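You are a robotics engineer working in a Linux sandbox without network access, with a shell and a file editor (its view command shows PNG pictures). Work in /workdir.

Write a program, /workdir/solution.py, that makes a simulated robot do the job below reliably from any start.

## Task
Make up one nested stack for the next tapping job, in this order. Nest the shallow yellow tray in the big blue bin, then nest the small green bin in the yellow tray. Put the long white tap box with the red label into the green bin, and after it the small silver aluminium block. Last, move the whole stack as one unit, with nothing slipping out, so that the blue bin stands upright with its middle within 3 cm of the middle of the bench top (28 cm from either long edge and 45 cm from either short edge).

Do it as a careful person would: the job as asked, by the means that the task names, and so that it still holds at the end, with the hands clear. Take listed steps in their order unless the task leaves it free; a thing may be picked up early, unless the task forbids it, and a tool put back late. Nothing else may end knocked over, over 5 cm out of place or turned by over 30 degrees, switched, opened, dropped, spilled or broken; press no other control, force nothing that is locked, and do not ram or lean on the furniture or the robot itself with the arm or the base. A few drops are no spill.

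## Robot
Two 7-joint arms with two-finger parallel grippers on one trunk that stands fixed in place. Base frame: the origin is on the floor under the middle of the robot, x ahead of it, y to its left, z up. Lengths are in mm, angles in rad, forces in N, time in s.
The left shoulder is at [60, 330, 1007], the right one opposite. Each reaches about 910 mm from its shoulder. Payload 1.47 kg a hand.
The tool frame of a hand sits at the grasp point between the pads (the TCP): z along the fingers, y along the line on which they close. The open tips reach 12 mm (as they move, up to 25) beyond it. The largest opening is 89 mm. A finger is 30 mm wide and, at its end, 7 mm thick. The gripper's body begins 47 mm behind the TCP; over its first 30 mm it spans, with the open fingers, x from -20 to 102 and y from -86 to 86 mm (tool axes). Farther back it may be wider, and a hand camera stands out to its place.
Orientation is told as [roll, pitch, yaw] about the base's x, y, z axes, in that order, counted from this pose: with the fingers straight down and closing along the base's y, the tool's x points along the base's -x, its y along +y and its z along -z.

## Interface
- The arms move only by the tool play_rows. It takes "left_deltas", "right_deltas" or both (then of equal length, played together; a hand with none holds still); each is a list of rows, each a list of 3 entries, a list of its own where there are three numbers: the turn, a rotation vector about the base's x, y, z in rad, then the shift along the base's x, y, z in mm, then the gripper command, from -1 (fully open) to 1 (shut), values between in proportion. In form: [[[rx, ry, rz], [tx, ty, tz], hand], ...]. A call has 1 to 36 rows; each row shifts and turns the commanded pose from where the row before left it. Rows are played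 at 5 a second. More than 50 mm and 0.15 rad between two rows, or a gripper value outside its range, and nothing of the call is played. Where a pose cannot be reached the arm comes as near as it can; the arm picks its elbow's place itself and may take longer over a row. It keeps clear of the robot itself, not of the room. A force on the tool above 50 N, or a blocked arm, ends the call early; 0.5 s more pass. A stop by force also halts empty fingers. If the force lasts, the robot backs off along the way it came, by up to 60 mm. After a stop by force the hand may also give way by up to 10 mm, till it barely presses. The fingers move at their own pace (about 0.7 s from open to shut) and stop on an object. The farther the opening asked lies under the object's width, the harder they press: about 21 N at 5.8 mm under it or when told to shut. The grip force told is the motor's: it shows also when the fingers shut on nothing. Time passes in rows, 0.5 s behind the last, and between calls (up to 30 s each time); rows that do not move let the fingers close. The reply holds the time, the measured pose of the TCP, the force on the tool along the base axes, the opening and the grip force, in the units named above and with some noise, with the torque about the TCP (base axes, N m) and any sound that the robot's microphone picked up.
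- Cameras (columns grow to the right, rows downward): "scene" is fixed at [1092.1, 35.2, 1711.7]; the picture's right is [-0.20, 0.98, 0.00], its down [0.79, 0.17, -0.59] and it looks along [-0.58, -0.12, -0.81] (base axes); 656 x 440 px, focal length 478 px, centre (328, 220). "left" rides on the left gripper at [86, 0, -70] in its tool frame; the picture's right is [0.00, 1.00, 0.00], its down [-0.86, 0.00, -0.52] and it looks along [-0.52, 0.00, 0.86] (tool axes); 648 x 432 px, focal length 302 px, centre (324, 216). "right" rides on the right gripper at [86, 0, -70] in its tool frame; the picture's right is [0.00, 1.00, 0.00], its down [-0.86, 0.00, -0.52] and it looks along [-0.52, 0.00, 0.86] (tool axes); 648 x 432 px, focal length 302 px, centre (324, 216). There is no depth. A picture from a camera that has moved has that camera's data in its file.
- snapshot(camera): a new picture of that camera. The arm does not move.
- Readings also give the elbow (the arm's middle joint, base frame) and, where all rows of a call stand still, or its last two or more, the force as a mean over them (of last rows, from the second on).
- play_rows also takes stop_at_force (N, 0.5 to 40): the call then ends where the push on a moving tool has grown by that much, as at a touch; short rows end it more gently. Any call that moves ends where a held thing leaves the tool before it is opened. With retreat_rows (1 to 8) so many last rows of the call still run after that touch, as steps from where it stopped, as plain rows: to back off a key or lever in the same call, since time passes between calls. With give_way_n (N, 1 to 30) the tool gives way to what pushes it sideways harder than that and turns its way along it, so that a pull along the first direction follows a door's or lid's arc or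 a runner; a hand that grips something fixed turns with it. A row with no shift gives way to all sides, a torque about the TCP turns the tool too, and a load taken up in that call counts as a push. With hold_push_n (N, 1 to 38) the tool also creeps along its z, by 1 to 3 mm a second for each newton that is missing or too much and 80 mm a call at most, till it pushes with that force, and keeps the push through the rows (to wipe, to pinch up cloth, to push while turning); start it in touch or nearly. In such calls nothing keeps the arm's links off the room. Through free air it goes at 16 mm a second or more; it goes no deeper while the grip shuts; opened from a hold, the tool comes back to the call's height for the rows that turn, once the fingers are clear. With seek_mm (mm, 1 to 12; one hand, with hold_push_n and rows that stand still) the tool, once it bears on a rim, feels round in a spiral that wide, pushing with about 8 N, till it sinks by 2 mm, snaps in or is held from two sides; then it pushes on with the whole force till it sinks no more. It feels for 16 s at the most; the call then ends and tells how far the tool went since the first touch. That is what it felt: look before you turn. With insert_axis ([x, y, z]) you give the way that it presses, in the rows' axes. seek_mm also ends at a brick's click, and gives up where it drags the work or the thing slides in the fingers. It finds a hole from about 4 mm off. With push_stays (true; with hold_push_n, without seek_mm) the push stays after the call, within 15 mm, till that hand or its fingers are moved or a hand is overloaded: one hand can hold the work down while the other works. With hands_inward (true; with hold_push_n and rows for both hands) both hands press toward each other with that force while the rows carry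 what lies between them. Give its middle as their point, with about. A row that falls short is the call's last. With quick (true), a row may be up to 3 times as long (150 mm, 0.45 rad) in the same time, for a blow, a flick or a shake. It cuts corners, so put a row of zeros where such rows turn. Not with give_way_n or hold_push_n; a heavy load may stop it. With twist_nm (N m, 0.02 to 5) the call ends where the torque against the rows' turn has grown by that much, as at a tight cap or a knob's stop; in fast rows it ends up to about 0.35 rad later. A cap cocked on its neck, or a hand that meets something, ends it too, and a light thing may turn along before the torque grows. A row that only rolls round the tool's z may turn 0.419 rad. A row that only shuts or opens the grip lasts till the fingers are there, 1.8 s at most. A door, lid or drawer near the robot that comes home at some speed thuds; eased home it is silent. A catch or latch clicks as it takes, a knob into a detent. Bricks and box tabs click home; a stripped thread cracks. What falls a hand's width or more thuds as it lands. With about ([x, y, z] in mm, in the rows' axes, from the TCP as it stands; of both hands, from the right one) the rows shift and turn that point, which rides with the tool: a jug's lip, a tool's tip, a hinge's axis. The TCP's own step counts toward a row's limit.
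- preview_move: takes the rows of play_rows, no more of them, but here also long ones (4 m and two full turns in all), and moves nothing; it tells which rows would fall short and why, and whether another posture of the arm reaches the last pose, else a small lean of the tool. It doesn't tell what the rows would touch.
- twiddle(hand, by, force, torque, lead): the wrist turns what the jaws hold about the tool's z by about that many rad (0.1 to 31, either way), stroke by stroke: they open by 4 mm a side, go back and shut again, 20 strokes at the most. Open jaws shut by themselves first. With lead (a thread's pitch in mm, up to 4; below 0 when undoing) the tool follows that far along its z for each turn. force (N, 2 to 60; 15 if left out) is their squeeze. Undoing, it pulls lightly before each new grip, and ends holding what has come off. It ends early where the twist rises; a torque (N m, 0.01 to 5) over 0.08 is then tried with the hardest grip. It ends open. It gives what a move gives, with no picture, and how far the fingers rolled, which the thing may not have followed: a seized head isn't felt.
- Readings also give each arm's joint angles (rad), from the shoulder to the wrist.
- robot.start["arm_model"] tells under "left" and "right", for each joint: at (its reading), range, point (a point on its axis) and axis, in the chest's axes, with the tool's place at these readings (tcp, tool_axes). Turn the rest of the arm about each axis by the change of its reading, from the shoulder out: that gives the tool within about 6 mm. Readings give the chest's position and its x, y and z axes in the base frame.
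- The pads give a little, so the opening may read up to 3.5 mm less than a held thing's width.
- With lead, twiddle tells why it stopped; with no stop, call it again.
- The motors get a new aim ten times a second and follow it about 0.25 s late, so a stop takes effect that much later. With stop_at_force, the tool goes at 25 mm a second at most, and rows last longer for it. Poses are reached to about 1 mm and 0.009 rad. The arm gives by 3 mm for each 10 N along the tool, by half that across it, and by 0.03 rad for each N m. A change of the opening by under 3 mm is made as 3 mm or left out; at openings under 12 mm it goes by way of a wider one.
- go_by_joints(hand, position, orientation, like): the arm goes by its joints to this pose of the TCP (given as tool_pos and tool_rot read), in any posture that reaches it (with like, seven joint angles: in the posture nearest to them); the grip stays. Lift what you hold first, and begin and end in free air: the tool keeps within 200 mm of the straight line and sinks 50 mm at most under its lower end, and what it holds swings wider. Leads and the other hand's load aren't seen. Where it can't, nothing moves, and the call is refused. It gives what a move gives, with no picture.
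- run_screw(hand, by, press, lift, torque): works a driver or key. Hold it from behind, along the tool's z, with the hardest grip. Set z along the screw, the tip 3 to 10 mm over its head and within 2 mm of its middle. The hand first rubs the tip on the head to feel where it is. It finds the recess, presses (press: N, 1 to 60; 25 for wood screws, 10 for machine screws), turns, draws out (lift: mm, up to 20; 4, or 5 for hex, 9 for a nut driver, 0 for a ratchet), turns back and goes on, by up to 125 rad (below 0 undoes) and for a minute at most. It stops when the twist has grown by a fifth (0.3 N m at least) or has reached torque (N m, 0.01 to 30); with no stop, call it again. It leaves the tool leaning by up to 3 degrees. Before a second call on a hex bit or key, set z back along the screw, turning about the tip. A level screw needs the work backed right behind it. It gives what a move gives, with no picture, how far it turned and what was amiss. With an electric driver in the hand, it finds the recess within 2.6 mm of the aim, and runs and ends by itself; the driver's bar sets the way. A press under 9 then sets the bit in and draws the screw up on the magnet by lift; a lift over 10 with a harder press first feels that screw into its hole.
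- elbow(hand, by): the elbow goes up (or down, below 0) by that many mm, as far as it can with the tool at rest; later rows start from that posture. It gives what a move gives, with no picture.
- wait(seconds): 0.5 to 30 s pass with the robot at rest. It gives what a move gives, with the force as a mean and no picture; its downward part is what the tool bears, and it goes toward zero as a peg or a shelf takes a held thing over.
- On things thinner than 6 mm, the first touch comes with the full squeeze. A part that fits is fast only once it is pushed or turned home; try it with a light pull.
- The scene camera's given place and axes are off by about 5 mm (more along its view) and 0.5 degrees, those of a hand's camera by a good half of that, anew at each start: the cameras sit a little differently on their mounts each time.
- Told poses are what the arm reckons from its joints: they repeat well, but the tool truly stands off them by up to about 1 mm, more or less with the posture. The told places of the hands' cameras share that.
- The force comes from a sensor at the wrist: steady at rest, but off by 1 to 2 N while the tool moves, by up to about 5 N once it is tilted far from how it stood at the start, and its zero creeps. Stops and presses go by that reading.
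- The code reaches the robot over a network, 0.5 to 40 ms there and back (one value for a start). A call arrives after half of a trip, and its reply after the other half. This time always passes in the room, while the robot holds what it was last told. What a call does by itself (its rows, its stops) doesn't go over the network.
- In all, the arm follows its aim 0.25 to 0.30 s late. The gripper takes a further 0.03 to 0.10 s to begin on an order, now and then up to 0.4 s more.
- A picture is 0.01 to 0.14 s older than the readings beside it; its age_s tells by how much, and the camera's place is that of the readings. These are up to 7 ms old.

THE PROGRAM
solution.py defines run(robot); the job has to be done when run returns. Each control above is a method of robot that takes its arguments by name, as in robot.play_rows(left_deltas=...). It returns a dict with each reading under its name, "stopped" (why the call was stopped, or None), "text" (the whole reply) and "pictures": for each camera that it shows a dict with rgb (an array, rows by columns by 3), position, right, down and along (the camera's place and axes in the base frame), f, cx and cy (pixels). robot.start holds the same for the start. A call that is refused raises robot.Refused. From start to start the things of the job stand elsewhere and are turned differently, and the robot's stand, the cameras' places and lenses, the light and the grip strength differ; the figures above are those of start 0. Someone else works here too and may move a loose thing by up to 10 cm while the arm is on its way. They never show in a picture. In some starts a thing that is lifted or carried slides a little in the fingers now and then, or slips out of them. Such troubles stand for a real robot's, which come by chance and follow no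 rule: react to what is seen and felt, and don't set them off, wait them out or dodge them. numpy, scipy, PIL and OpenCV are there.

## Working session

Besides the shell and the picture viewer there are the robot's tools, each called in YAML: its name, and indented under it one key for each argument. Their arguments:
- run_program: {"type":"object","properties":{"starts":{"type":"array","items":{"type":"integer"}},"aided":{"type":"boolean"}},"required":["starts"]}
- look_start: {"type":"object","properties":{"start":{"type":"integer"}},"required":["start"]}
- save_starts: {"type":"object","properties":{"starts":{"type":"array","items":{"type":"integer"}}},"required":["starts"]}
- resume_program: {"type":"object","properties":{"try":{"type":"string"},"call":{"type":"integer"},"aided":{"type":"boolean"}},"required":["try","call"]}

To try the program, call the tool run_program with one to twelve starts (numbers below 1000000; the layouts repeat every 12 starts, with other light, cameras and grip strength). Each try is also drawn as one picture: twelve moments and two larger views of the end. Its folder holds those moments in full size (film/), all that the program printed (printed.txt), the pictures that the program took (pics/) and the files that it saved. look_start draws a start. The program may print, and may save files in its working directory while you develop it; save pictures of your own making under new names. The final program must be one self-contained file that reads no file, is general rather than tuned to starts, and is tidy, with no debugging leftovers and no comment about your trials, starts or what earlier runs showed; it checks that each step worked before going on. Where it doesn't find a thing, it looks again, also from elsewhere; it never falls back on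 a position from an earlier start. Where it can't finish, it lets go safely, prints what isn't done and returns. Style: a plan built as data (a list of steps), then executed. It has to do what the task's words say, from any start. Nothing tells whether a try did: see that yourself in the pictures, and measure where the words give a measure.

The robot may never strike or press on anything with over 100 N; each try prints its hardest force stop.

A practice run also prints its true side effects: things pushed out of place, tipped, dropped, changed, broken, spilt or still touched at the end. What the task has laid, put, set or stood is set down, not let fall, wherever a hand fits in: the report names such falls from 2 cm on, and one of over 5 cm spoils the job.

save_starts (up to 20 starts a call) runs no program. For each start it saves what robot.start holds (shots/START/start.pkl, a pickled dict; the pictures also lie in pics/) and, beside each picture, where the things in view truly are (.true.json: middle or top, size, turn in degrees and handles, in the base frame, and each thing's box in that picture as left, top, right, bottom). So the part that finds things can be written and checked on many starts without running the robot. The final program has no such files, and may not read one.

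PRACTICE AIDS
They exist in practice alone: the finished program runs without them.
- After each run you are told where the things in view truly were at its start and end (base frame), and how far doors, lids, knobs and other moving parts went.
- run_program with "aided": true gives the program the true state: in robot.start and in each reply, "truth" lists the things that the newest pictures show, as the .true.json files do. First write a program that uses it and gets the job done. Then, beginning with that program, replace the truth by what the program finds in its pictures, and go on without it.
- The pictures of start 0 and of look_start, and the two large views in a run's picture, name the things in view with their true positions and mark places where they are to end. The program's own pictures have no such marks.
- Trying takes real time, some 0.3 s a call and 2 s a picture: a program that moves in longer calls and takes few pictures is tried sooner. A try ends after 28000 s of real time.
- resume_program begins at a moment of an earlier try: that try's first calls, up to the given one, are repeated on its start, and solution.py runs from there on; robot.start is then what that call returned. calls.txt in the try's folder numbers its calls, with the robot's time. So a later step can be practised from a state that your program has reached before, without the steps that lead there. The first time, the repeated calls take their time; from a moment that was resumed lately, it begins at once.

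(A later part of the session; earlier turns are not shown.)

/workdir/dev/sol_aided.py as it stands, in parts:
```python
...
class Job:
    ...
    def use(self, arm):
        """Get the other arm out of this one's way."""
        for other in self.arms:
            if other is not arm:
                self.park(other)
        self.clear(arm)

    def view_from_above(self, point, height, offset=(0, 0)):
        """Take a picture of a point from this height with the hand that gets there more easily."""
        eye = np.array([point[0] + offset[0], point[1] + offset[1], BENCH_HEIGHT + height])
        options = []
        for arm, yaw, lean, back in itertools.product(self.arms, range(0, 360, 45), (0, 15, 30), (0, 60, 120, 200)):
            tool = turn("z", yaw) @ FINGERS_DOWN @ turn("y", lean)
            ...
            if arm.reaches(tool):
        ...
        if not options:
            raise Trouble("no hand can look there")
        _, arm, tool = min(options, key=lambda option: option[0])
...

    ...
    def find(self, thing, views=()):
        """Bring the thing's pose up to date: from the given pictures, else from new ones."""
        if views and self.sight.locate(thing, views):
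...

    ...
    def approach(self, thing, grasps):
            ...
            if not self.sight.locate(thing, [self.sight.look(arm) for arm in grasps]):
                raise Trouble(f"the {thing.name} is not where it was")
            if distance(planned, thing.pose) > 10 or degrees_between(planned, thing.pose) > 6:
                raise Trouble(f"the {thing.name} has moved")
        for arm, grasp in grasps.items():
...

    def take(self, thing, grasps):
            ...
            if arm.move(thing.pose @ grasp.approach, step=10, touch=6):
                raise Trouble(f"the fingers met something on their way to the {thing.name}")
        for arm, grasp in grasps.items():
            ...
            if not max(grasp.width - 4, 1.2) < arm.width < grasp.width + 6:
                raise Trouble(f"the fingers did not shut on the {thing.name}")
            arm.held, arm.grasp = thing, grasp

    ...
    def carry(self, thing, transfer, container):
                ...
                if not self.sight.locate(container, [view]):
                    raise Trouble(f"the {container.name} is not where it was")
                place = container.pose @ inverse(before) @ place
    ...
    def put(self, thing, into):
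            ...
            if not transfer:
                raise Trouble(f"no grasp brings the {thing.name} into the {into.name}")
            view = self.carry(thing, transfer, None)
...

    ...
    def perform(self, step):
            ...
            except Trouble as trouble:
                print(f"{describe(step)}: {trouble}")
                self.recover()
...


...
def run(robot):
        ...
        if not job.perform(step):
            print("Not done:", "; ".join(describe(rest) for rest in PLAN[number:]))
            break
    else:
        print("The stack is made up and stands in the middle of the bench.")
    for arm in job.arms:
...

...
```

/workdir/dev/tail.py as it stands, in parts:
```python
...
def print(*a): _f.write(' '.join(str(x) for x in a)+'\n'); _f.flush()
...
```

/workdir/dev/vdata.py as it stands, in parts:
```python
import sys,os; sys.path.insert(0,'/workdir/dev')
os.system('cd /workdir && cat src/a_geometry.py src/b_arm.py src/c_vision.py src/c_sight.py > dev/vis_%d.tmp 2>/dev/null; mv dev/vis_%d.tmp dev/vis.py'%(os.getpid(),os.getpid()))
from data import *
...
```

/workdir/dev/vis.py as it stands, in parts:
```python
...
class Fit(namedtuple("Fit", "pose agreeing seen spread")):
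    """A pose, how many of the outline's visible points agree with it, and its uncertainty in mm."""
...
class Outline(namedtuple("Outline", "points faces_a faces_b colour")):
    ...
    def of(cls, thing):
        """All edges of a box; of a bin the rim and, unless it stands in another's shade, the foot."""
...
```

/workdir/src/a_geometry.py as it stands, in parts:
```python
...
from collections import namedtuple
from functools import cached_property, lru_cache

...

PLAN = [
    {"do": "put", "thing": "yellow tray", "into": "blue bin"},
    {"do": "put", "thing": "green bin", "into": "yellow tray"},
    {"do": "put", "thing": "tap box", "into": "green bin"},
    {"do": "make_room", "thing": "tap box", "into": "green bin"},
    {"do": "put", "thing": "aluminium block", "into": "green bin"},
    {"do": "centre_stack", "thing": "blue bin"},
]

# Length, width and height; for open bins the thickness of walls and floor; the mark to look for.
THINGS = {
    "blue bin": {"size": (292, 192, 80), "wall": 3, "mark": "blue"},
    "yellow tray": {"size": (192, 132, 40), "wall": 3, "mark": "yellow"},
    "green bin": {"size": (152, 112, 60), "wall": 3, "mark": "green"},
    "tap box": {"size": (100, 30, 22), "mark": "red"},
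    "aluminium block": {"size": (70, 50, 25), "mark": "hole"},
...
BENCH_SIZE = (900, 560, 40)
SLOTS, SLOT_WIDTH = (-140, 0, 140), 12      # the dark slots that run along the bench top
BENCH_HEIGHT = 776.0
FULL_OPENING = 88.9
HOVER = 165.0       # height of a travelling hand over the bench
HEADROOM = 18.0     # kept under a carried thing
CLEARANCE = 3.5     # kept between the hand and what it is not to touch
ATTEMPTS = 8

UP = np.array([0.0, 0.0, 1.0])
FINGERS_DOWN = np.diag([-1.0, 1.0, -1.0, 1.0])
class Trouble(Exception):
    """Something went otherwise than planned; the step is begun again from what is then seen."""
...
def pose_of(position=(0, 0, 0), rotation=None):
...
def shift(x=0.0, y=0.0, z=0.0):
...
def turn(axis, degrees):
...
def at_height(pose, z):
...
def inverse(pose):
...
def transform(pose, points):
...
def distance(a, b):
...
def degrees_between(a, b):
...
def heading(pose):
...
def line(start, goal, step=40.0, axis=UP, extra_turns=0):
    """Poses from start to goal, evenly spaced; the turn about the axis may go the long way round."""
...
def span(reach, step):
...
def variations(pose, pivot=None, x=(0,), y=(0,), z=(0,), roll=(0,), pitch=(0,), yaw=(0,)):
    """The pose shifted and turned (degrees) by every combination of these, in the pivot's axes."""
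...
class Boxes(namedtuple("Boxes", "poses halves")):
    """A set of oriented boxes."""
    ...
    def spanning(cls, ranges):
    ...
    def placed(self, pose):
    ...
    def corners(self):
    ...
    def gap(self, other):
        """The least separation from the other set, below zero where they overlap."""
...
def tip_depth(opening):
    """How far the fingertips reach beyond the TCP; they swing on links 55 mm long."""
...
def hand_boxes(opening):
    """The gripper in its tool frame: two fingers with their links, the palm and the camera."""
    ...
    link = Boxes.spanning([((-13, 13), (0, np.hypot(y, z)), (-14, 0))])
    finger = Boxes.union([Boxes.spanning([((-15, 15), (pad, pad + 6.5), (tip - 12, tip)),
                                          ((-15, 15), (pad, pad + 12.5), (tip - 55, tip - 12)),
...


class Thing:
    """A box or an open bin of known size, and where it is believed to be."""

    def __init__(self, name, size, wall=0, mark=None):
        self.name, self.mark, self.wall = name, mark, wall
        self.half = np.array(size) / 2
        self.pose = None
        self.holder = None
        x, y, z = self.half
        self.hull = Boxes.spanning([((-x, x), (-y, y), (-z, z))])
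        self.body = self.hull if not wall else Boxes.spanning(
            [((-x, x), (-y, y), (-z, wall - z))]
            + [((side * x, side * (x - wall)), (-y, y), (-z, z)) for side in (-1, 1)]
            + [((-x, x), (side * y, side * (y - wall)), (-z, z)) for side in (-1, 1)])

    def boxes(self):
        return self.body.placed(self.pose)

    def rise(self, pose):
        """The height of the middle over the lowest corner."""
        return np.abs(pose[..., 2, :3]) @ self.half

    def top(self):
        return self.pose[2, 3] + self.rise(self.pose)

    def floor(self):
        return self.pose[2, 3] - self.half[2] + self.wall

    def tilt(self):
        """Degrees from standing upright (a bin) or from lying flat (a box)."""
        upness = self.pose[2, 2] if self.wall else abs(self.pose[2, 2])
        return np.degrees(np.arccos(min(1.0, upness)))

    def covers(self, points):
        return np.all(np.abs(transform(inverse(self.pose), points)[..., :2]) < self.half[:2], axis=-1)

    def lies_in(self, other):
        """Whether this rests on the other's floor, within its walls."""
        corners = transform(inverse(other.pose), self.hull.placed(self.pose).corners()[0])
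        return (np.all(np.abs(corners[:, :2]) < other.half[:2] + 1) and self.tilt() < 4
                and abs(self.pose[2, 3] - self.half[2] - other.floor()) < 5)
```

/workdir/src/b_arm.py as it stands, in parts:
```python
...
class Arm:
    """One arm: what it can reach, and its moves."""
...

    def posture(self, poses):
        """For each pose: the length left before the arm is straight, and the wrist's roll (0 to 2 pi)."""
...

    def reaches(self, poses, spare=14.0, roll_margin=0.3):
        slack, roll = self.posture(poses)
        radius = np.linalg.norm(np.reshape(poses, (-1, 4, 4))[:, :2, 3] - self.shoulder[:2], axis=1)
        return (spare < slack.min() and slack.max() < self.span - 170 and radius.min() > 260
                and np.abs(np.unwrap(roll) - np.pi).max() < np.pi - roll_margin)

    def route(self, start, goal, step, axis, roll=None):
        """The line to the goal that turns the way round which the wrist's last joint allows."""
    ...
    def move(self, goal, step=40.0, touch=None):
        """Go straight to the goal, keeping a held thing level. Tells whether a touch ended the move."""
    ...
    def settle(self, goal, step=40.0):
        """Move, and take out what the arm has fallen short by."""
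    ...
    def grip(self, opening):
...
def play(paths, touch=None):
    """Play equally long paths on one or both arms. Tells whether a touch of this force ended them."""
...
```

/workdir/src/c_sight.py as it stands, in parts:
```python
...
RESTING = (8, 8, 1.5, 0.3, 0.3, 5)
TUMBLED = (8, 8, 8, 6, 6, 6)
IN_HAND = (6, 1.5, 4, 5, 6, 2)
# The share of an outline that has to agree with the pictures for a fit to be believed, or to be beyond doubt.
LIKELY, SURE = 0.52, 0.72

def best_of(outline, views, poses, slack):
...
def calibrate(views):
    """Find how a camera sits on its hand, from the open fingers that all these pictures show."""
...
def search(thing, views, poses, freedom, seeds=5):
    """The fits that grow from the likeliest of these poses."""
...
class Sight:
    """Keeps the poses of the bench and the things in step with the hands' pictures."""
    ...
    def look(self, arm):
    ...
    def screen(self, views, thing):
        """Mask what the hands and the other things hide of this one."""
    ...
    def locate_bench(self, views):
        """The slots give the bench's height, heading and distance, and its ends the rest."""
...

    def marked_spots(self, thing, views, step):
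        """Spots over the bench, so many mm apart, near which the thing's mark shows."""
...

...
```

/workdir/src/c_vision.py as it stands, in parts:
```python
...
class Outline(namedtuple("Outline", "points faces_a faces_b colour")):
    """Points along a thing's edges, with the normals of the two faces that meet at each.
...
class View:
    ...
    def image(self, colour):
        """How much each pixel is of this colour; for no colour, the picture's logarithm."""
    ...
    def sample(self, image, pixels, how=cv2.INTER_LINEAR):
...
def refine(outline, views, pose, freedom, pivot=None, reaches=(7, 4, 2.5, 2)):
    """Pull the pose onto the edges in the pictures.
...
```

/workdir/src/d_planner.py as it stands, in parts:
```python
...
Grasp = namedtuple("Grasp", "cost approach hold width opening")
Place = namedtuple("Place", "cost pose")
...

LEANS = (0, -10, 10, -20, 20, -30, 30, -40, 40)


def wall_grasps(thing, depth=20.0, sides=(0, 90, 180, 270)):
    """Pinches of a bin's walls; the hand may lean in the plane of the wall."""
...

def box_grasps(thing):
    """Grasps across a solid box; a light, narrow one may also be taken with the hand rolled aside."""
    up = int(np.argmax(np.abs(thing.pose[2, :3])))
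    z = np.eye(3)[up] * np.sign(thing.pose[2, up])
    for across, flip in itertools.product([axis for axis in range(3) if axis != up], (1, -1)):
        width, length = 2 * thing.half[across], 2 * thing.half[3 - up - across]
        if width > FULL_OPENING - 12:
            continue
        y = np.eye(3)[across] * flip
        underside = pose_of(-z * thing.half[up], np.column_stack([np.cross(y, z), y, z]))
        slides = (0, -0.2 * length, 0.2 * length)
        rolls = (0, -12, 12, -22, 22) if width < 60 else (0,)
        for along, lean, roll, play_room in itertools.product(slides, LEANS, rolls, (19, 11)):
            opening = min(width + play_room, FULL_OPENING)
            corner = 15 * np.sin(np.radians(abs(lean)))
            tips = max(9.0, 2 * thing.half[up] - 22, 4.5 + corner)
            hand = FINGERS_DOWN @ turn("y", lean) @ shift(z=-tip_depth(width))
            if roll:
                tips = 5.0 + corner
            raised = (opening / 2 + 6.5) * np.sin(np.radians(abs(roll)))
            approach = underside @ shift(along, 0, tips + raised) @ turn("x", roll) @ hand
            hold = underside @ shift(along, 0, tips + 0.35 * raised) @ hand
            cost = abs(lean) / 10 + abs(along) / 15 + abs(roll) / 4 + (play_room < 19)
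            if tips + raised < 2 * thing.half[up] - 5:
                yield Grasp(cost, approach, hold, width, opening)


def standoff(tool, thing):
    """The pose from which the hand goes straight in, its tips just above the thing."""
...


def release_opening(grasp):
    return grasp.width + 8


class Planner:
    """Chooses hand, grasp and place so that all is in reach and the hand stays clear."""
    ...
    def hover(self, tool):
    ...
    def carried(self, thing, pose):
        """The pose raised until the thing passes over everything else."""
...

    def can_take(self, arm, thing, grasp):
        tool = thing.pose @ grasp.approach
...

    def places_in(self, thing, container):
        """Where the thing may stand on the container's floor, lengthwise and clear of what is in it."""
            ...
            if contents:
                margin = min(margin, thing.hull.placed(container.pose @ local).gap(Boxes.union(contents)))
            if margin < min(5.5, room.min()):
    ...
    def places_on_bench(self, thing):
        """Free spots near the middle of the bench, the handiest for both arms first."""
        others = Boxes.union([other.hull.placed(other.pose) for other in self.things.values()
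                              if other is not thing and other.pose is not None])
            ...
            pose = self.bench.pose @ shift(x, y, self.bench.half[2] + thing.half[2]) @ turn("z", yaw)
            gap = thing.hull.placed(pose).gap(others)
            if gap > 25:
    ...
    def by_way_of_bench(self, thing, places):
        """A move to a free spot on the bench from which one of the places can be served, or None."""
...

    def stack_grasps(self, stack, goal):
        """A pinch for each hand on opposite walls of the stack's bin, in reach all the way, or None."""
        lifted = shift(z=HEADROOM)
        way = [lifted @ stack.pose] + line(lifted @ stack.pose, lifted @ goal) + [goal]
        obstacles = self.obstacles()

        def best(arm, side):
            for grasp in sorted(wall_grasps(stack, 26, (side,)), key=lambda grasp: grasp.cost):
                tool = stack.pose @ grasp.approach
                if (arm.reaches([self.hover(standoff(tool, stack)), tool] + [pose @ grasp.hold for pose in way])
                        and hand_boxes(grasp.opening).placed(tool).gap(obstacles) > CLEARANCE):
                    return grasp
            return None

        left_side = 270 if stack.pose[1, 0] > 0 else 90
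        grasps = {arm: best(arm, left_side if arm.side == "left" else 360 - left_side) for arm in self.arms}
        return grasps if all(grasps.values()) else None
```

View /workdir/dev/a.png

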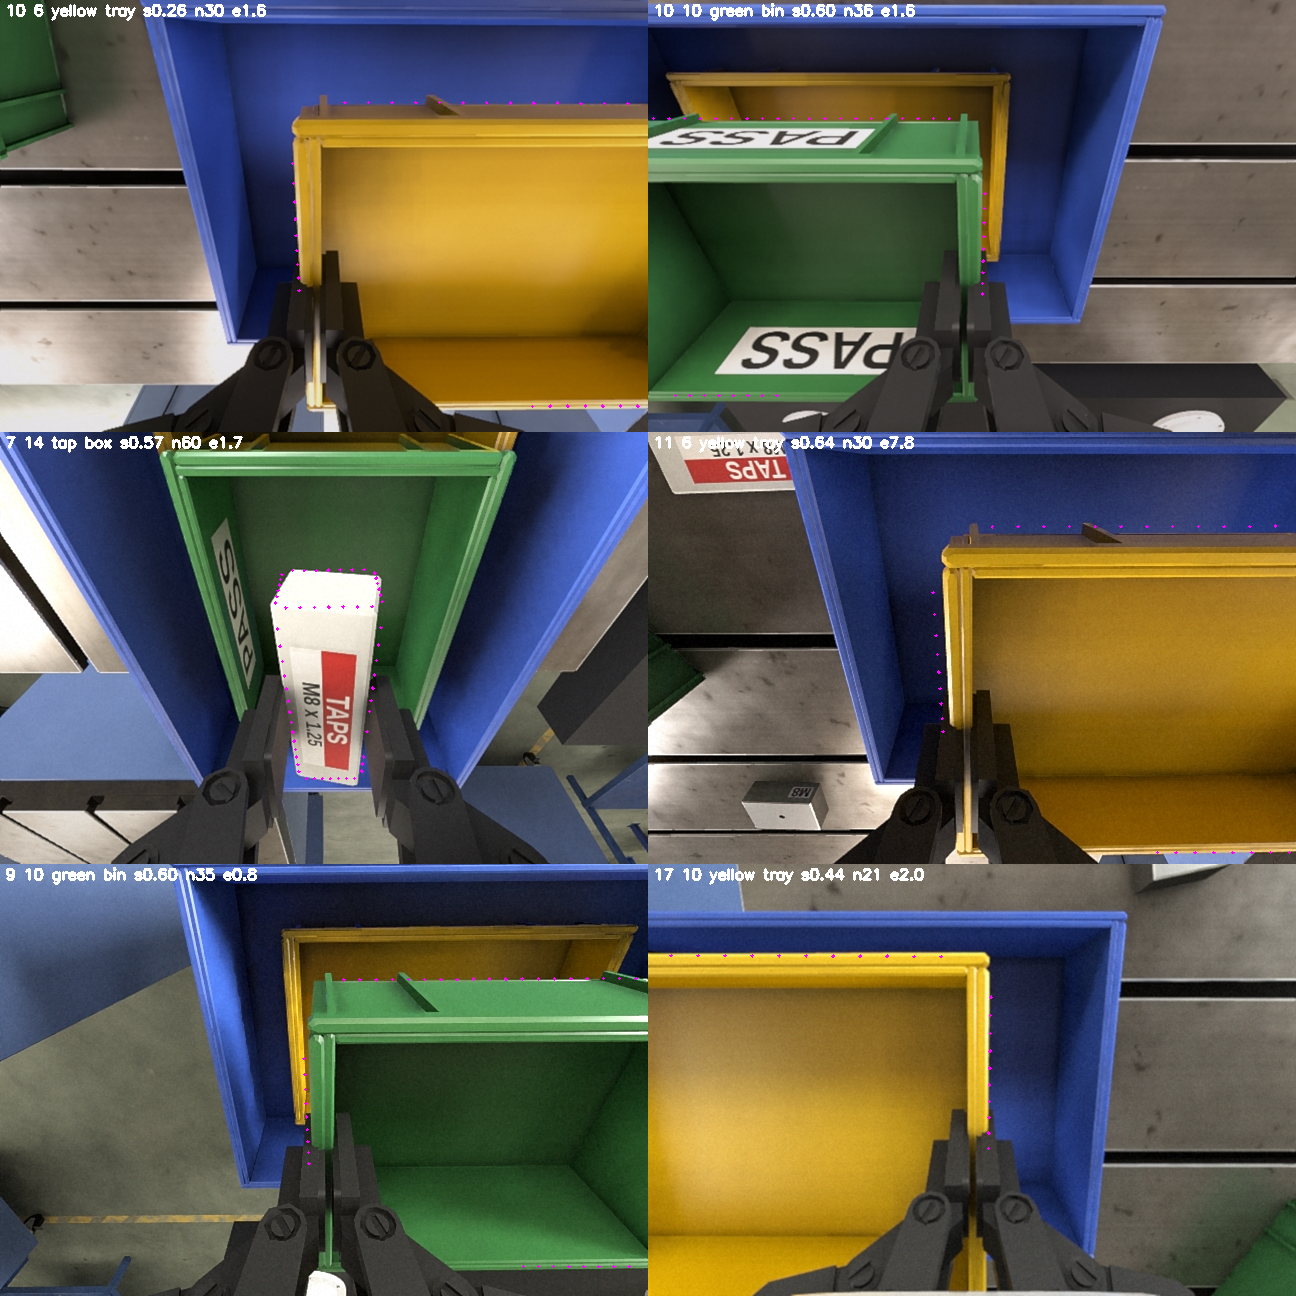

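```bash
cd /workdir && python - <<'E'
s=open('src/c_sight.py').read()
s=s.replace("LIKELY, SURE = 0.52, 0.72","LIKELY, SURE = 0.52, 0.76")
a=s.index('    def marked_spots')
s=s[:a]+'''    def marked_spots(self, thing, views, step, within):
        """Spots over the bench, a step apart, within so many mm of where the thing's mark shows."""
        x, y = np.meshgrid(*(span(half + 30, 2) for half in self.bench.half[:2]))
        plane = transform(self.bench.pose, np.dstack([x, y, np.full(x.shape, self.bench.half[2] + 2 * thing.half[2])]))
        shown = np.zeros(x.shape, bool)
        for view in views:
            pixels, clear = view.pixels(transform(inverse(view.camera), plane))
            if thing.mark == "hole":
                dark = view.sample(view.image("dark"), pixels)
                ring = (np.abs(np.hypot(*np.mgrid[-9:10, -9:10]) - 7) < 2).astype(np.uint8)
                darkest, lightest = cv2.dilate(dark, ring), cv2.erode(dark, ring)
                shown |= clear & (dark - darkest > 0.3 + darkest - lightest)
            else:
                shown |= clear & (cv2.erode(view.sample(view.image(thing.mark), pixels), np.ones((3, 3))) > 0.5)
        apart = 2 * cv2.distanceTransform((~shown).astype(np.uint8), cv2.DIST_L2, 3)
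        return plane[::step // 2, ::step // 2][apart[::step // 2, ::step // 2] < within]

    def loose(self):
        return [thing for thing in self.things.values() if not any(arm.held is thing for arm in self.arms)]

    def bins_for(self, thing):
        """The standing bins that are large enough to hold the thing, the outermost first."""
        return [other for other in self.loose() if other.wall and other.pose is not None
                and other.half[0] > thing.half.max() and other.tilt() < 4]

    def standing(self, thing, spots, attitudes):
        """The thing in each attitude at each spot, its lowest corner on the bench or on a bin's floor."""
        ground = np.full(len(spots), self.bench.top())
        for other in self.bins_for(thing):
            ground[other.covers(spots)] = other.floor()
        poses = np.tile(attitudes, (len(spots), 1, 1, 1))
        poses[..., :2, 3] = spots[:, None, :2]
        poses[..., 2, 3] = ground[:, None] + thing.rise(attitudes)
        return poses.reshape(-1, 4, 4)

    def level_fits(self, thing, views):
        spots = self.marked_spots(thing, views, *((12, thing.half[1]) if thing.wall else (6, 18)))
        attitudes = variations(np.eye(4), yaw=np.arange(0, 180, min(10, 900 / thing.half[0])))
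        return search(thing, views, self.standing(thing, spots, attitudes), RESTING)

    def tumbled_fits(self, thing, views):
        """Fits of a thing that may lean on another, lie on top of one or lie on its side."""
        spots = self.marked_spots(thing, views, *((16, thing.half[1]) if thing.wall else (8, 32)))
        if not thing.wall and thing.pose is not None:
            around = variations(thing.pose, x=span(96, 8), y=span(96, 8))[:, :3, 3]
            spots = np.vstack([spots, around])
        headings = variations(np.eye(4), yaw=np.arange(0, 180, 10))

        def tipped(angles, directions):
            return np.concatenate([headings @ turn("z", way) @ turn("x", angle) @ turn("z", -way)
                                   for angle in angles for way in directions])

        leaning = np.concatenate([tipped((12, 24, 36), range(0, 360, 45)), tipped((50, 65, 90), range(0, 360, 90))])
        lying = self.standing(thing, spots, np.concatenate([headings, tipped((12,), range(0, 360, 90))]))
        poses = [self.standing(thing, spots, leaning)] + [shift(z=height) @ lying for height in (20, 40, 60, 80)]
        return search(thing, views, np.concatenate(poses), TUMBLED, seeds=16)

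    def locate(self, thing, views, wanted=True, anyhow=False):
        """Update the thing's pose, and tell whether it was seen.

        It is sought where it was, then standing wherever its mark shows, then (anyhow) in any attitude.
        A thing that is not wanted just now is sought elsewhere only if it is seen to be gone.
        """
        self.screen(views, thing)
        best = Fit(None, 0, 0, np.inf)
        if thing.pose is not None:
            best = refine(Outline.of(thing), views, thing.pose, RESTING if thing.tilt() < 1 else TUMBLED)
        for fits, due in ((self.level_fits, wanted or best.evidence < -3), (self.tumbled_fits, anyhow)):
            if due and best.support < SURE:
                rivals = [fit for fit in fits(thing, views) if fit.spread < 4 and fit.support > LIKELY]
                rival = max(rivals, key=lambda fit: fit.evidence, default=best)
                if best.support < LIKELY or rival.evidence > 1.15 * best.evidence + 2:
                    best = rival
        if best.support < (LIKELY if wanted else SURE):
            return False
        self.believe(thing, best.pose)
        return True

    def review(self, views, *wanted):
        """Update all that the pictures show, and tell whether the wanted things were seen."""
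        seen = [thing for thing in self.loose() if self.locate(thing, views, thing in wanted)]
        return all(thing in seen for thing in wanted)

    def believe(self, thing, pose):
        """Take this for the thing's pose; if it is nearly level and on the ground, exactly so."""
        if not thing.wall:
            pose = thing.face_up(pose)
        level = self.standing(thing, pose[None, :3, 3], turn("z", heading(pose))[None])[0]
        if distance(pose, level) < 5 and degrees_between(pose, level) < 3:
            pose = level
        if thing.pose is not None and pose[:3, 0] @ thing.pose[:3, 0] < 0:
            pose = pose @ turn("z", 180)
        self.relocate(thing, pose)
        thing.holder = next((other for other in reversed(self.bins_for(thing)) if thing.is_inside(other)), None)

    def relocate(self, thing, pose):
        """Move the thing, and what it holds along with it."""
        for other in self.things.values():
            if other.holder is thing and thing.pose is not None:
                self.relocate(other, pose @ inverse(thing.pose) @ other.pose)
        thing.pose = pose

    def check_hold(self, arm, view):
        """See how the held thing really sits in the fingers."""
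        thing, outline = arm.held, Outline.of(arm.held)
        thing.pose = view.tool @ inverse(arm.grasp.hold)
        self.screen([view], thing)
        fit = refine(outline, [view], thing.pose, IN_HAND, view.tool)
        if fit.support < SURE:
            poses = variations(thing.pose, view.tool, x=span(15, 3), z=span(15, 3), roll=span(12, 4), pitch=span(36, 3))
            rival = refine(outline, [view], best_of(outline, [view], poses, 2), IN_HAND, view.tool)
            if rival.evidence > 1.15 * fit.evidence + 3:
                fit = rival
        if fit.support > LIKELY:
            thing.pose = fit.pose
            arm.grasp = arm.grasp._replace(hold=inverse(fit.pose) @ view.tool)
'''
open('src/c_sight.py','w').write(s)

s=open('src/a_geometry.py').read()
s=s.replace("from functools import cached_property, lru_cache","from functools import lru_cache")
a=s.index('PLAN = ['); b=s.index('# Length, width')
s=s[:a]+'''PLAN = [
    {"do": "survey"},
    {"do": "put", "thing": "yellow tray", "into": "blue bin"},
    {"do": "put", "thing": "green bin", "into": "yellow tray"},
    {"do": "put", "thing": "tap box", "into": "green bin"},
    {"do": "make_room", "beside": "tap box", "within": "green bin", "to_take": "aluminium block"},
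    {"do": "put", "thing": "aluminium block", "into": "green bin"},
    {"do": "centre", "stack": "blue bin"},
    {"do": "inspect", "stack": "blue bin"},
]

'''+s[b:]
s=s.replace('''BENCH_HEIGHT = 776.0
''','''BENCH_SOUGHT = (550, -100, 755)             # the middle of the space in which the bench top is sought
''')
s=s.replace('''ATTEMPTS = 8
''','''ATTEMPTS = 7        # looks and tries for one step
ROUNDS = 3          # times that the plan is gone through for what is still undone
''')
s=s.replace("(pad, pad + 6.5), (tip - 12, tip)","(pad, pad + 7), (tip - 12, tip)")
a=s.index('class Thing:')
s=s[:a]+'''class Thing:
    """A box or an open bin of known size, where it is believed to be, and the bin that holds it."""

    def __init__(self, name, size, wall=0, mark=None):
        self.name, self.wall, self.mark = name, wall, mark
        self.half = np.array(size) / 2
        self.pose = None
        self.holder = None

    def hull(self, pose):
        return Boxes(pose[None], self.half[None])

    def boxes(self):
        """The solid parts, where they now are."""
        if not self.wall:
            return self.hull(self.pose)
        (x, y, z), wall = self.half, self.wall
        return Boxes.spanning([((-x, x), (-y, y), (-z, wall - z))]
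                              + [((side * x, side * (x - wall)), (-y, y), (-z, z)) for side in (-1, 1)]
                              + [((-x, x), (side * y, side * (y - wall)), (-z, z)) for side in (-1, 1)]
                              ).placed(self.pose)

    def face_up(self, pose):
        """Rename a box's axes so that z points up and x is the longer of the others; gives the pose in them."""
        up = np.argmax(np.abs(pose[2, :3]))
        z = np.eye(3)[up] * np.sign(pose[2, up])
        x = np.eye(3)[np.argmax(self.half * (z == 0))]
        axes = np.column_stack([x, np.cross(z, x), z])
        self.half = self.half @ np.abs(axes)
        return pose @ pose_of(rotation=axes)

    def rise(self, pose):
        """The height of the middle over the lowest corner."""
        return np.abs(pose[..., 2, :3]) @ self.half

    def top(self):
        return self.pose[2, 3] + self.rise(self.pose)

    def floor(self):
        return self.pose[2, 3] - self.half[2] + self.wall

    def tilt(self):
        return np.degrees(np.arccos(min(1.0, self.pose[2, 2])))

    def covers(self, points, margin=0.0):
        return np.all(np.abs(transform(inverse(self.pose), points)[..., :2]) < self.half[:2] + margin, axis=-1)

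    def is_inside(self, other):
        """Whether this is within the other's walls, with its middle under the rim."""
        return other.covers(self.hull(self.pose).corners()[0], 3).all() and self.pose[2, 3] < other.top()

    def lies_in(self, other):
        """Whether this rests flat on the other's floor."""
        return self.is_inside(other) and self.tilt() < 4 and abs(self.pose[2, 3] - self.half[2] - other.floor()) < 5


'''
open('src/a_geometry.py','w').write(s)

s=open('src/d_planner.py').read()
a=s.index('def box_grasps'); b=s.index('def standoff')
s=s[:a]+'''def box_grasps(thing):
    """Grasps across a solid box; the narrow way it may also be taken with the hand rolled aside."""
    height = 2 * thing.half[2]
    for side in (0, 90, 180, 270):
        length, width = 2 * thing.half[:2] if side % 180 == 0 else 2 * thing.half[1::-1]
        if width > FULL_OPENING - 12:
            continue
        underside = shift(z=-height / 2) @ turn("z", side)
        slides = (0, -0.2 * length, 0.2 * length)
        rolls = (0, -12, 12, -22, 22) if width < 60 else (0,)
        for along, lean, roll, leeway in itertools.product(slides, LEANS, rolls, (19, 11)):
            opening = min(width + leeway, FULL_OPENING)
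            corner = 15 * np.sin(np.radians(abs(lean)))
            tips = max(height - 22, 5.0 + corner if roll else max(9.0, 4.5 + corner))
            raised = (opening / 2 + 7) * np.sin(np.radians(abs(roll)))
            hand = FINGERS_DOWN @ turn("y", lean) @ shift(z=-tip_depth(width))
            approach = underside @ shift(along, 0, tips + raised) @ turn("x", roll) @ hand
            hold = underside @ shift(along, 0, tips + 0.35 * raised) @ hand
            if tips + raised < height - 5:
                yield Grasp(abs(lean) / 10 + abs(along) / 15 + abs(roll) / 4 + (leeway < 19),
                            approach, hold, width, opening)


'''+s[b:]
a=s.index('def release_opening'); b=s.index('class Planner')
s=s[:a]+s[b:]
a=s.index('    def can_take'); b=s.index('    def places_in')
s=s[:a]+'''    def has_room(self, thing, grasp, clearance=CLEARANCE):
        """Whether the open hand gets round the thing without touching anything."""
        tool = thing.pose @ grasp.approach
        hand, others = hand_boxes(grasp.opening), self.obstacles(without=thing)
        return (all(hand.placed(pose).gap(others) > clearance for pose in (tool, standoff(tool, thing)))
                and (not thing.wall or hand.placed(tool).gap(thing.boxes()) > clearance))

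    def can_take(self, arm, thing, grasp):
        tool = thing.pose @ grasp.approach
        near = standoff(tool, thing)
        lifted = self.carried(thing, thing.pose) @ grasp.hold
        return tool[2, 2] < -0.6 and arm.reaches([self.hover(near), near, tool, lifted]) and self.has_room(thing, grasp)

    def can_set(self, arm, thing, grasp, pose, start, caution=1.0):
        """Whether the hand gets from the start to where it sets the thing down, and can open there."""
        tool, above = pose @ grasp.hold, self.carried(thing, pose) @ grasp.hold
        return (arm.reaches([above, tool], caution)
                and hand_boxes(grasp.width + RELEASE).placed(tool).gap(self.obstacles(thing)) > caution * CLEARANCE
                and arm.reaches(arm.route(start, above, 40, UP), 0.6 * caution))

    def place_for_held(self, arm, places):
        """The best of the places for the thing as it now sits in the hand, or None."""
        def effort(place):
            return place.cost + distance(place.pose, arm.held.pose) / 200 + degrees_between(place.pose, arm.held.pose) / 60

        for caution, place in itertools.product((0.8, 0.4), sorted(places, key=effort)):
            if self.can_set(arm, arm.held, arm.grasp, place.pose, arm.pose, caution):
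                return place.pose
        return None

'''+s[b:]
s=s.replace("thing.hull.placed(container.pose @ local)","thing.hull(container.pose @ local)").replace("other.hull.placed(other.pose)","other.hull(other.pose)").replace("thing.hull.placed(pose)","thing.hull(pose)")
s=s.replace('''LEANS = (0, -10, 10, -20, 20, -30, 30, -40, 40)
''','''LEANS = (0, -10, 10, -20, 20, -30, 30, -40, 40)
RELEASE = 8.0       # how much wider than the thing the fingers open to let go
''')
a=s.index('    def stack_grasps')
s=s[:a]+'''    def stack_grasps(self, stack, goal):
        """Pinches of the stack's bin that are in reach all the way: of both its ends, else any one."""
        lifted = shift(z=HEADROOM)
        way = [lifted @ stack.pose] + line(lifted @ stack.pose, lifted @ goal) + [goal]

        def best(arm, sides):
            for grasp in sorted(wall_grasps(stack, 26, sides), key=lambda grasp: grasp.cost):
                tool = stack.pose @ grasp.approach
                if (arm.reaches([self.hover(standoff(tool, stack)), tool] + [pose @ grasp.hold for pose in way])
                        and self.has_room(stack, grasp)):
                    return grasp
            return None

        ends = (270, 90) if stack.pose[1, 0] > 0 else (90, 270)
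        grasps = {arm: best(arm, [end]) for arm, end in zip(self.arms, ends)}
        if all(grasps.values()):
            return grasps
        grasps = {arm: best(arm, ends) or best(arm, (0, 180)) for arm in self.arms}
        return next(({arm: grasp} for arm, grasp in grasps.items() if grasp), None)

    def push_to_wall(self, thing, container):
        """(arm, start, end) to slide the thing to the nearer long wall with both fingers' edges, or None."""
        local = inverse(container.pose) @ thing.pose
        side = 1 if local[1, 3] > 0 else -1
        edge = (side * thing.hull(local).corners()[0][:, 1]).min()
        last = container.half[1] - container.wall - 2 * thing.half[1]
        obstacles, options = self.obstacles(without=thing), []
        for arm, flip, lean in itertools.product(self.arms, (90, 270), LEANS[:3]):
            hand = turn("z", flip) @ FINGERS_DOWN @ turn("y", lean) @ shift(z=-tip_depth(PUSH_OPENING))
            start, end = (container.pose @ shift(local[0, 3], side * (y - 15), container.wall - container.half[2] + 7) @ hand
                          for y in (edge - 6, last - 0.5))
            if (arm.reaches([self.hover(start), start, end])
                    and all(hand_boxes(PUSH_OPENING).placed(pose).gap(obstacles) > 2 for pose in (start, end))):
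                effort = distance(arm.pose, start) / 200 + degrees_between(arm.pose, start) / 90 + abs(lean) / 3
                options.append((effort, (arm, start, end)))
        return min(options, key=lambda option: option[0])[1] if options else None


'''
s=s.replace('''RELEASE = 8.0 ''','''PUSH_OPENING = 36.0
RELEASE = 8.0 ''')
open('src/d_planner.py','w').write(s)

s=open('src/b_arm.py').read()
s=s.replace('''    def reaches(self, poses, spare=14.0, roll_margin=0.3):
''','''    def reaches(self, poses, caution=1.0):
''').replace("return (spare < slack.min()","return (14 * caution < slack.min()").replace("np.pi - roll_margin)","np.pi - 0.3 * caution)")
open('src/b_arm.py','w').write(s)
E
cat > src/e_job.py <<'E'
# ---------------------------------------------------------------- the job

# Where the cameras go to look over the bench: (distance ahead, distance aside, height, the hand's lean).
SURVEYS = [
    [(400, 240, 470, 20), (650, 240, 470, 26)],
    [(330, 130, 500, 20), (520, 330, 440, 26), (690, 130, 420, 30)],
]


class Job:
    """The steps of the plan. Each tells whether it already holds, and else works at it."""

    def __init__(self, robot):
        readings = dict(robot.start)
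        self.arms = [Arm(robot, side, readings) for side in ("left", "right")]
        self.things = {name: Thing(name, **data) for name, data in THINGS.items()}
        self.bench = Thing("bench top", BENCH_SIZE)
        self.bench.pose = pose_of(BENCH_SOUGHT) @ turn("z", 90)
        self.sight = Sight(robot, self.arms, self.things, self.bench)
        self.planner = Planner(self.arms, self.things, self.bench)

    # -- moving about

    def clear(self, arm):
        arm.rise(self.bench.top() + HOVER)

    def park(self, arm):
        spot = arm.shoulder + (220, 270 * arm.outward, 70)
        if np.linalg.norm(arm.pose[:3, 3] - spot) > 20:
            self.clear(arm)
            arm.move(pose_of(spot) @ turn("z", 180) @ FINGERS_DOWN)

    def use(self, arm):
        """Get the other arm out of this one's way."""
        for other in self.arms:
            if other is not arm:
                self.park(other)
        self.clear(arm)

    def spread_arms(self):
        """Bring a hand that has reached across back to its own side, for work with both."""
        middle = np.mean([arm.shoulder[1] for arm in self.arms])
        for arm in self.arms:
            self.clear(arm)
            if arm.outward * (arm.pose[1, 3] - middle) < 0:
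                self.park(arm)

    # -- finding things

    def view_from_above(self, point, offset=(0, 0), height=330):
        """Take a picture of a point with the hand that gets above it more easily."""
        target = np.array([point[0] + offset[0], point[1] + offset[1], self.bench.top()])
        options = []
        for arm, yaw, lean, back in itertools.product(self.arms, range(0, 360, 45), (0, 15, 30), (0, 60, 120, 200)):
            tool = turn("z", yaw) @ FINGERS_DOWN @ turn("y", lean)
            sight_line = tool[:3, :3] @ (-0.35, 0, 0.94)
            inward = (arm.shoulder - target) * (1, 1, 0)
            eye = target + height * sight_line / sight_line[2] + back * inward / np.linalg.norm(inward)
            tool = pose_of(eye) @ tool @ pose_of(-arm.mount[:3, 3])
            if arm.reaches(tool):
                effort = distance(arm.pose, tool) / 400 + degrees_between(arm.pose, tool) / 120
                options.append((back / 20 + abs(lean - 20) / 15 + effort, arm, tool))
        if not options:
            raise Trouble("no hand can look there")
        _, arm, tool = min(options, key=lambda option: option[0])
        self.use(arm)
        arm.opening = FULL_OPENING
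        arm.move(tool)
        return self.sight.look(arm)

    def find(self, thing, views=()):
        """Bring the thing's pose up to date: from the given pictures, else from new ones."""
        if views and self.sight.review(views, thing):
            return
        if thing.pose is not None:
            views = [self.view_from_above(thing.pose[:3, 3])]
            self.sight.review(views)
            if self.sight.locate(thing, views, needed=SURE):
                return
            for offset in ((-70, 100), (-70, -100), (60, 0)):
                views = [views[-1], self.view_from_above(thing.pose[:3, 3], offset)]
                if self.sight.locate(thing, views, anyhow=True):
                    return
        thing.pose = thing.holder = None
        self.survey()

    # -- taking and setting down

    def approach(self, thing, grasps):
        """Bring open hands to just above their grasps, checking on the way that all is as planned."""
        planned = thing.pose
        for stage in ("hover", "near"):
            for arm, grasp in grasps.items():
                near = standoff(thing.pose @ grasp.approach, thing)
                arm.opening = grasp.opening
                arm.move(self.planner.hover(near) if stage == "hover" else near)
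            if not self.sight.review([self.sight.look(arm) for arm in grasps], thing):
                raise Trouble(f"the {thing.name} is not where it was")
            if distance(planned, thing.pose) > 10 or degrees_between(planned, thing.pose) > 6:
                raise Trouble(f"the {thing.name} has moved")
            if not all(self.planner.has_room(thing, grasp, clearance=1) for grasp in grasps.values()):
                raise Trouble(f"there is too little room beside the {thing.name}")
        for arm, grasp in grasps.items():
            arm.settle(standoff(thing.pose @ grasp.approach, thing))

    def take(self, thing, grasps):
        self.approach(thing, grasps)
        for arm, grasp in grasps.items():
            if arm.move(thing.pose @ grasp.approach, step=10, touch=6):
                raise Trouble(f"the fingers met something on their way to the {thing.name}")
        for arm, grasp in grasps.items():
            arm.grip(0)
            arm.held, arm.grasp = thing, grasp
            if not arm.has_hold() or arm.width > grasp.width + 6:
                arm.held = None
                raise Trouble(f"the fingers did not shut on the {thing.name}")

    def lift(self, arm):
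        """Raise the held thing until it passes over everything else."""
        thing = arm.held
        thing.pose, thing.holder = arm.pose @ inverse(arm.grasp.hold), None
        arm.move(self.planner.carried(thing, thing.pose) @ arm.grasp.hold, step=20)

    def lower(self, arm, place):
        """Let the held thing down onto its place; tells whether it got there before it touched."""
        goal = place @ arm.grasp.hold
        arm.move(shift(z=-4) @ goal, step=10, touch=5)
        return arm.pose[2, 3] < goal[2, 3] + 6

    def let_go(self, arms):
        for arm in arms:
            arm.held = None
            arm.grip(arm.width + RELEASE + 1)
        for arm in arms:
            arm.move(shift(z=30) @ arm.pose, step=10)
            self.clear(arm)

    def carry(self, thing, transfer, container):
        """Take the thing and set it down: in the container, or without one at the transfer's place."""
        arm, place, planner = transfer.arm, transfer.place, self.planner
        self.use(arm)
        self.take(thing, {arm: transfer.grasp})
        self.lift(arm)
        for _ in range(ATTEMPTS):
            arm.settle(planner.carried(thing, place) @ arm.grasp.hold, step=25)
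            view = self.sight.look(arm)
            if not arm.has_hold():
                raise Trouble(f"the {thing.name} has left the fingers")
            self.sight.check_hold(arm, view)
            if not self.sight.review([view], *([container] if container else [])):
                raise Trouble(f"the {container.name} is not where it was")
            place = planner.place_for_held(arm, planner.places_in(thing, container) if container else [Place(0, place)])
            if place is None:
                raise Trouble(f"the {thing.name} cannot be set down as it is held")
            above = planner.carried(thing, place) @ arm.grasp.hold
            if distance(arm.pose, above) < 10 and degrees_between(arm.pose, above) < 5:
                arm.settle(above)
                if self.lower(arm, place):
                    thing.pose, thing.holder = place, container
                    self.let_go([arm])
                    return self.sight.look(arm)
        raise Trouble(f"the {thing.name} does not go down to its place")

    def recover(self):
        """After trouble: set down what is still held, a single thing on a free spot, and get the hands clear."""
        shut = [arm for arm in self.arms if arm.opening == 0]
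        for arm in shut:
            arm.grip(0)
            if arm.held:
                self.sight.relocate(arm.held, arm.pose @ inverse(arm.grasp.hold))
                arm.held = arm.held if arm.has_hold() else None
        for arm in [arm for arm in shut if arm.held][:1]:
            thing = arm.held
            if not any(other.holder is thing for other in self.things.values()):
                self.lift(arm)
                place = self.planner.place_for_held(arm, self.planner.places_on_bench(thing))
                if place is not None:
                    arm.settle(self.planner.carried(thing, place) @ arm.grasp.hold, step=25)
                thing.pose = arm.pose @ inverse(arm.grasp.hold)
            drop = thing.pose[2, 3] - thing.rise(thing.pose) - self.bench.top() + 3
            play({each: line(each.pose, shift(z=-drop) @ each.pose, drop / 12) for each in shut if each.held}, touch=6)
            self.sight.relocate(thing, arm.pose @ inverse(arm.grasp.hold))
        self.let_go(shut)
        for arm in self.arms:
            self.clear(arm)

    # -- the steps

    def survey(self):
        """Look over the whole bench with both hands, until it and all the things are found."""
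        def missing():
            return [thing for thing in self.things.values() if thing.pose is None]

        for stations in SURVEYS:
            if not missing():
                return True
            self.spread_arms()
            views = []
            for (ahead, aside, height, lean), arm in itertools.product(stations, self.arms):
                eye = (ahead, self.bench.pose[1, 3] + aside * arm.outward, self.bench.top() + height)
                arm.opening = FULL_OPENING
                arm.move(pose_of(eye) @ turn("z", 180) @ FINGERS_DOWN @ turn("y", lean) @ pose_of(-arm.mount[:3, 3]))
                views.append(self.sight.look(arm))
            for arm in self.arms:
                calibrate([view for view in views if view.arm is arm])
            if self.sight.locate_bench(views):
                self.sight.review(views, *missing())
                for thing in missing():
                    self.sight.locate(thing, views, anyhow=True)
        if missing():
            raise Trouble("not found: " + ", ".join(thing.name for thing in missing()))
        return True

    def put(self, thing, into):
        """Move the thing into the bin, by way of a free spot on the bench if no one grasp serves."""
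        if thing.lies_in(into):
            return True
        places = self.planner.places_in(thing, into)
        transfer = self.planner.transfer(thing, places)
        if transfer:
            view = self.carry(thing, transfer, into)
        elif not thing.wall and thing.is_inside(into):
            return True
        else:
            transfer = self.planner.by_way_of_bench(thing, places)
            if not transfer:
                raise Trouble(f"no grasp brings the {thing.name} into the {into.name}")
            view = self.carry(thing, transfer, None)
        self.find(thing, [view])
        return False

    def make_room(self, beside, within, to_take):
        """Slide a thing that lies in the bin against its nearer long wall, so that the next one fits."""
        across = beside.hull(inverse(within.pose) @ beside.pose).corners()[0][:, 1]
        free = within.half[1] - within.wall + max(across.min(), -across.max())
        if to_take.is_inside(within) or free > 2 * to_take.half[1] + 20:
            return True
        push = self.planner.push_to_wall(beside, within)
        if not push:
            raise Trouble(f"no hand gets beside the {beside.name}")
        arm, start, end = push
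        self.use(arm)
        arm.opening = PUSH_OPENING
        arm.settle(self.planner.hover(start))
        planned = within.pose
        if not self.sight.review([self.sight.look(arm)], within) or distance(planned, within.pose) > 6:
            raise Trouble(f"the {within.name} is not where it was")
        start, end = (within.pose @ inverse(planned) @ pose for pose in (start, end))
        arm.settle(at_height(start, within.top() + 45))
        if arm.move(start, step=10, touch=5):
            raise Trouble(f"the fingers met something next to the {beside.name}")
        arm.move(end, step=4, touch=8)
        arm.move(line(end, start, step=6)[0])
        self.clear(arm)
        arm.grip(FULL_OPENING)
        self.find(beside, [self.sight.look(arm)])
        return False

    def off_centre(self, stack):
        return (self.bench.pose[:3, 3] - stack.pose[:3, 3]) * (1, 1, 0)

    def centre(self, stack):
        """Carry the stack just off the bench to its middle; if only one hand reaches, slide it there."""
        if np.linalg.norm(self.off_centre(stack)) < 12:
            return True
        grasps = self.planner.stack_grasps(stack, pose_of(self.off_centre(stack)) @ stack.pose)
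        if not grasps:
            raise Trouble(f"no hand reaches the {stack.name}")
        if len(grasps) == 2:
            self.spread_arms()
        else:
            self.use(*grasps)
        self.take(stack, grasps)
        offset = self.off_centre(stack)
        ways = [(12 * UP, 4, None), (offset, 15, None), (-13 * UP, 3, 8)] if len(grasps) == 2 else [(offset, 8, None)]
        for way, step, touch in ways:
            play({arm: line(arm.pose, pose_of(way) @ arm.pose, step) for arm in grasps}, touch)
        self.sight.relocate(stack, pose_of(offset) @ stack.pose)
        self.let_go(grasps)
        self.find(stack, [self.sight.look(arm) for arm in grasps])
        return False

    def inspect(self, stack):
        """Look at the whole stack from above; the verdict is left to the steps before."""
        views = [self.view_from_above(stack.pose[:3, 3])]
        for thing in self.things.values():
            self.find(thing, views)
        return True

    # -- carrying out the plan

    def perform(self, step):
        """Work at one step of the plan until it is seen to hold; tells whether it does."""
        things = {key: self.things[name] for key, name in step.items() if key != "do"}
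        troubled = False
        for _ in range(ATTEMPTS):
            try:
                if troubled:
                    self.recover()
                    for thing in things.values():
                        self.find(thing)
                troubled = False
                if getattr(self, step["do"])(**things):
                    return True
            except Trouble as trouble:
                print(f"{describe(step)}: {trouble}")
                troubled = True
        return False


def describe(step):
    words = [word for key, value in step.items() for word in (key, value) if word not in ("do", "thing", "stack")]
    return " ".join(words).replace("_", " ")


def run(robot):
    job = Job(robot)
    for number, step in enumerate(PLAN):
        if not job.perform(step):
            print("Not done:", "; ".join(describe(rest) for rest in PLAN[number:]))
            break
    else:
        print("The stack is made up and stands in the middle of the bench.")
    job.recover()
    for arm in job.arms:
        job.park(arm)
E
python - <<'E'
s=open('/workdir/src/b_arm.py').read()
s=s.replace('''    def posture(self''','''    def has_hold(self):
        """Whether the shut fingers stand as far apart as the grasped part is thick."""
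        return self.width > max(self.grasp.width - 4.5, 1.2)

    def posture(self''')
open('/workdir/src/b_arm.py','w').write(s)
s=open('/workdir/src/c_sight.py').read()
s=s.replace("def locate(self, thing, views, wanted=True, anyhow=False):","def locate(self, thing, views, wanted=True, needed=LIKELY, anyhow=False):")
s=s.replace("(LIKELY if wanted else SURE)","(needed if wanted else SURE)")
open('/workdir/src/c_sight.py','w').write(s)
E
```

```text
(no output)
```

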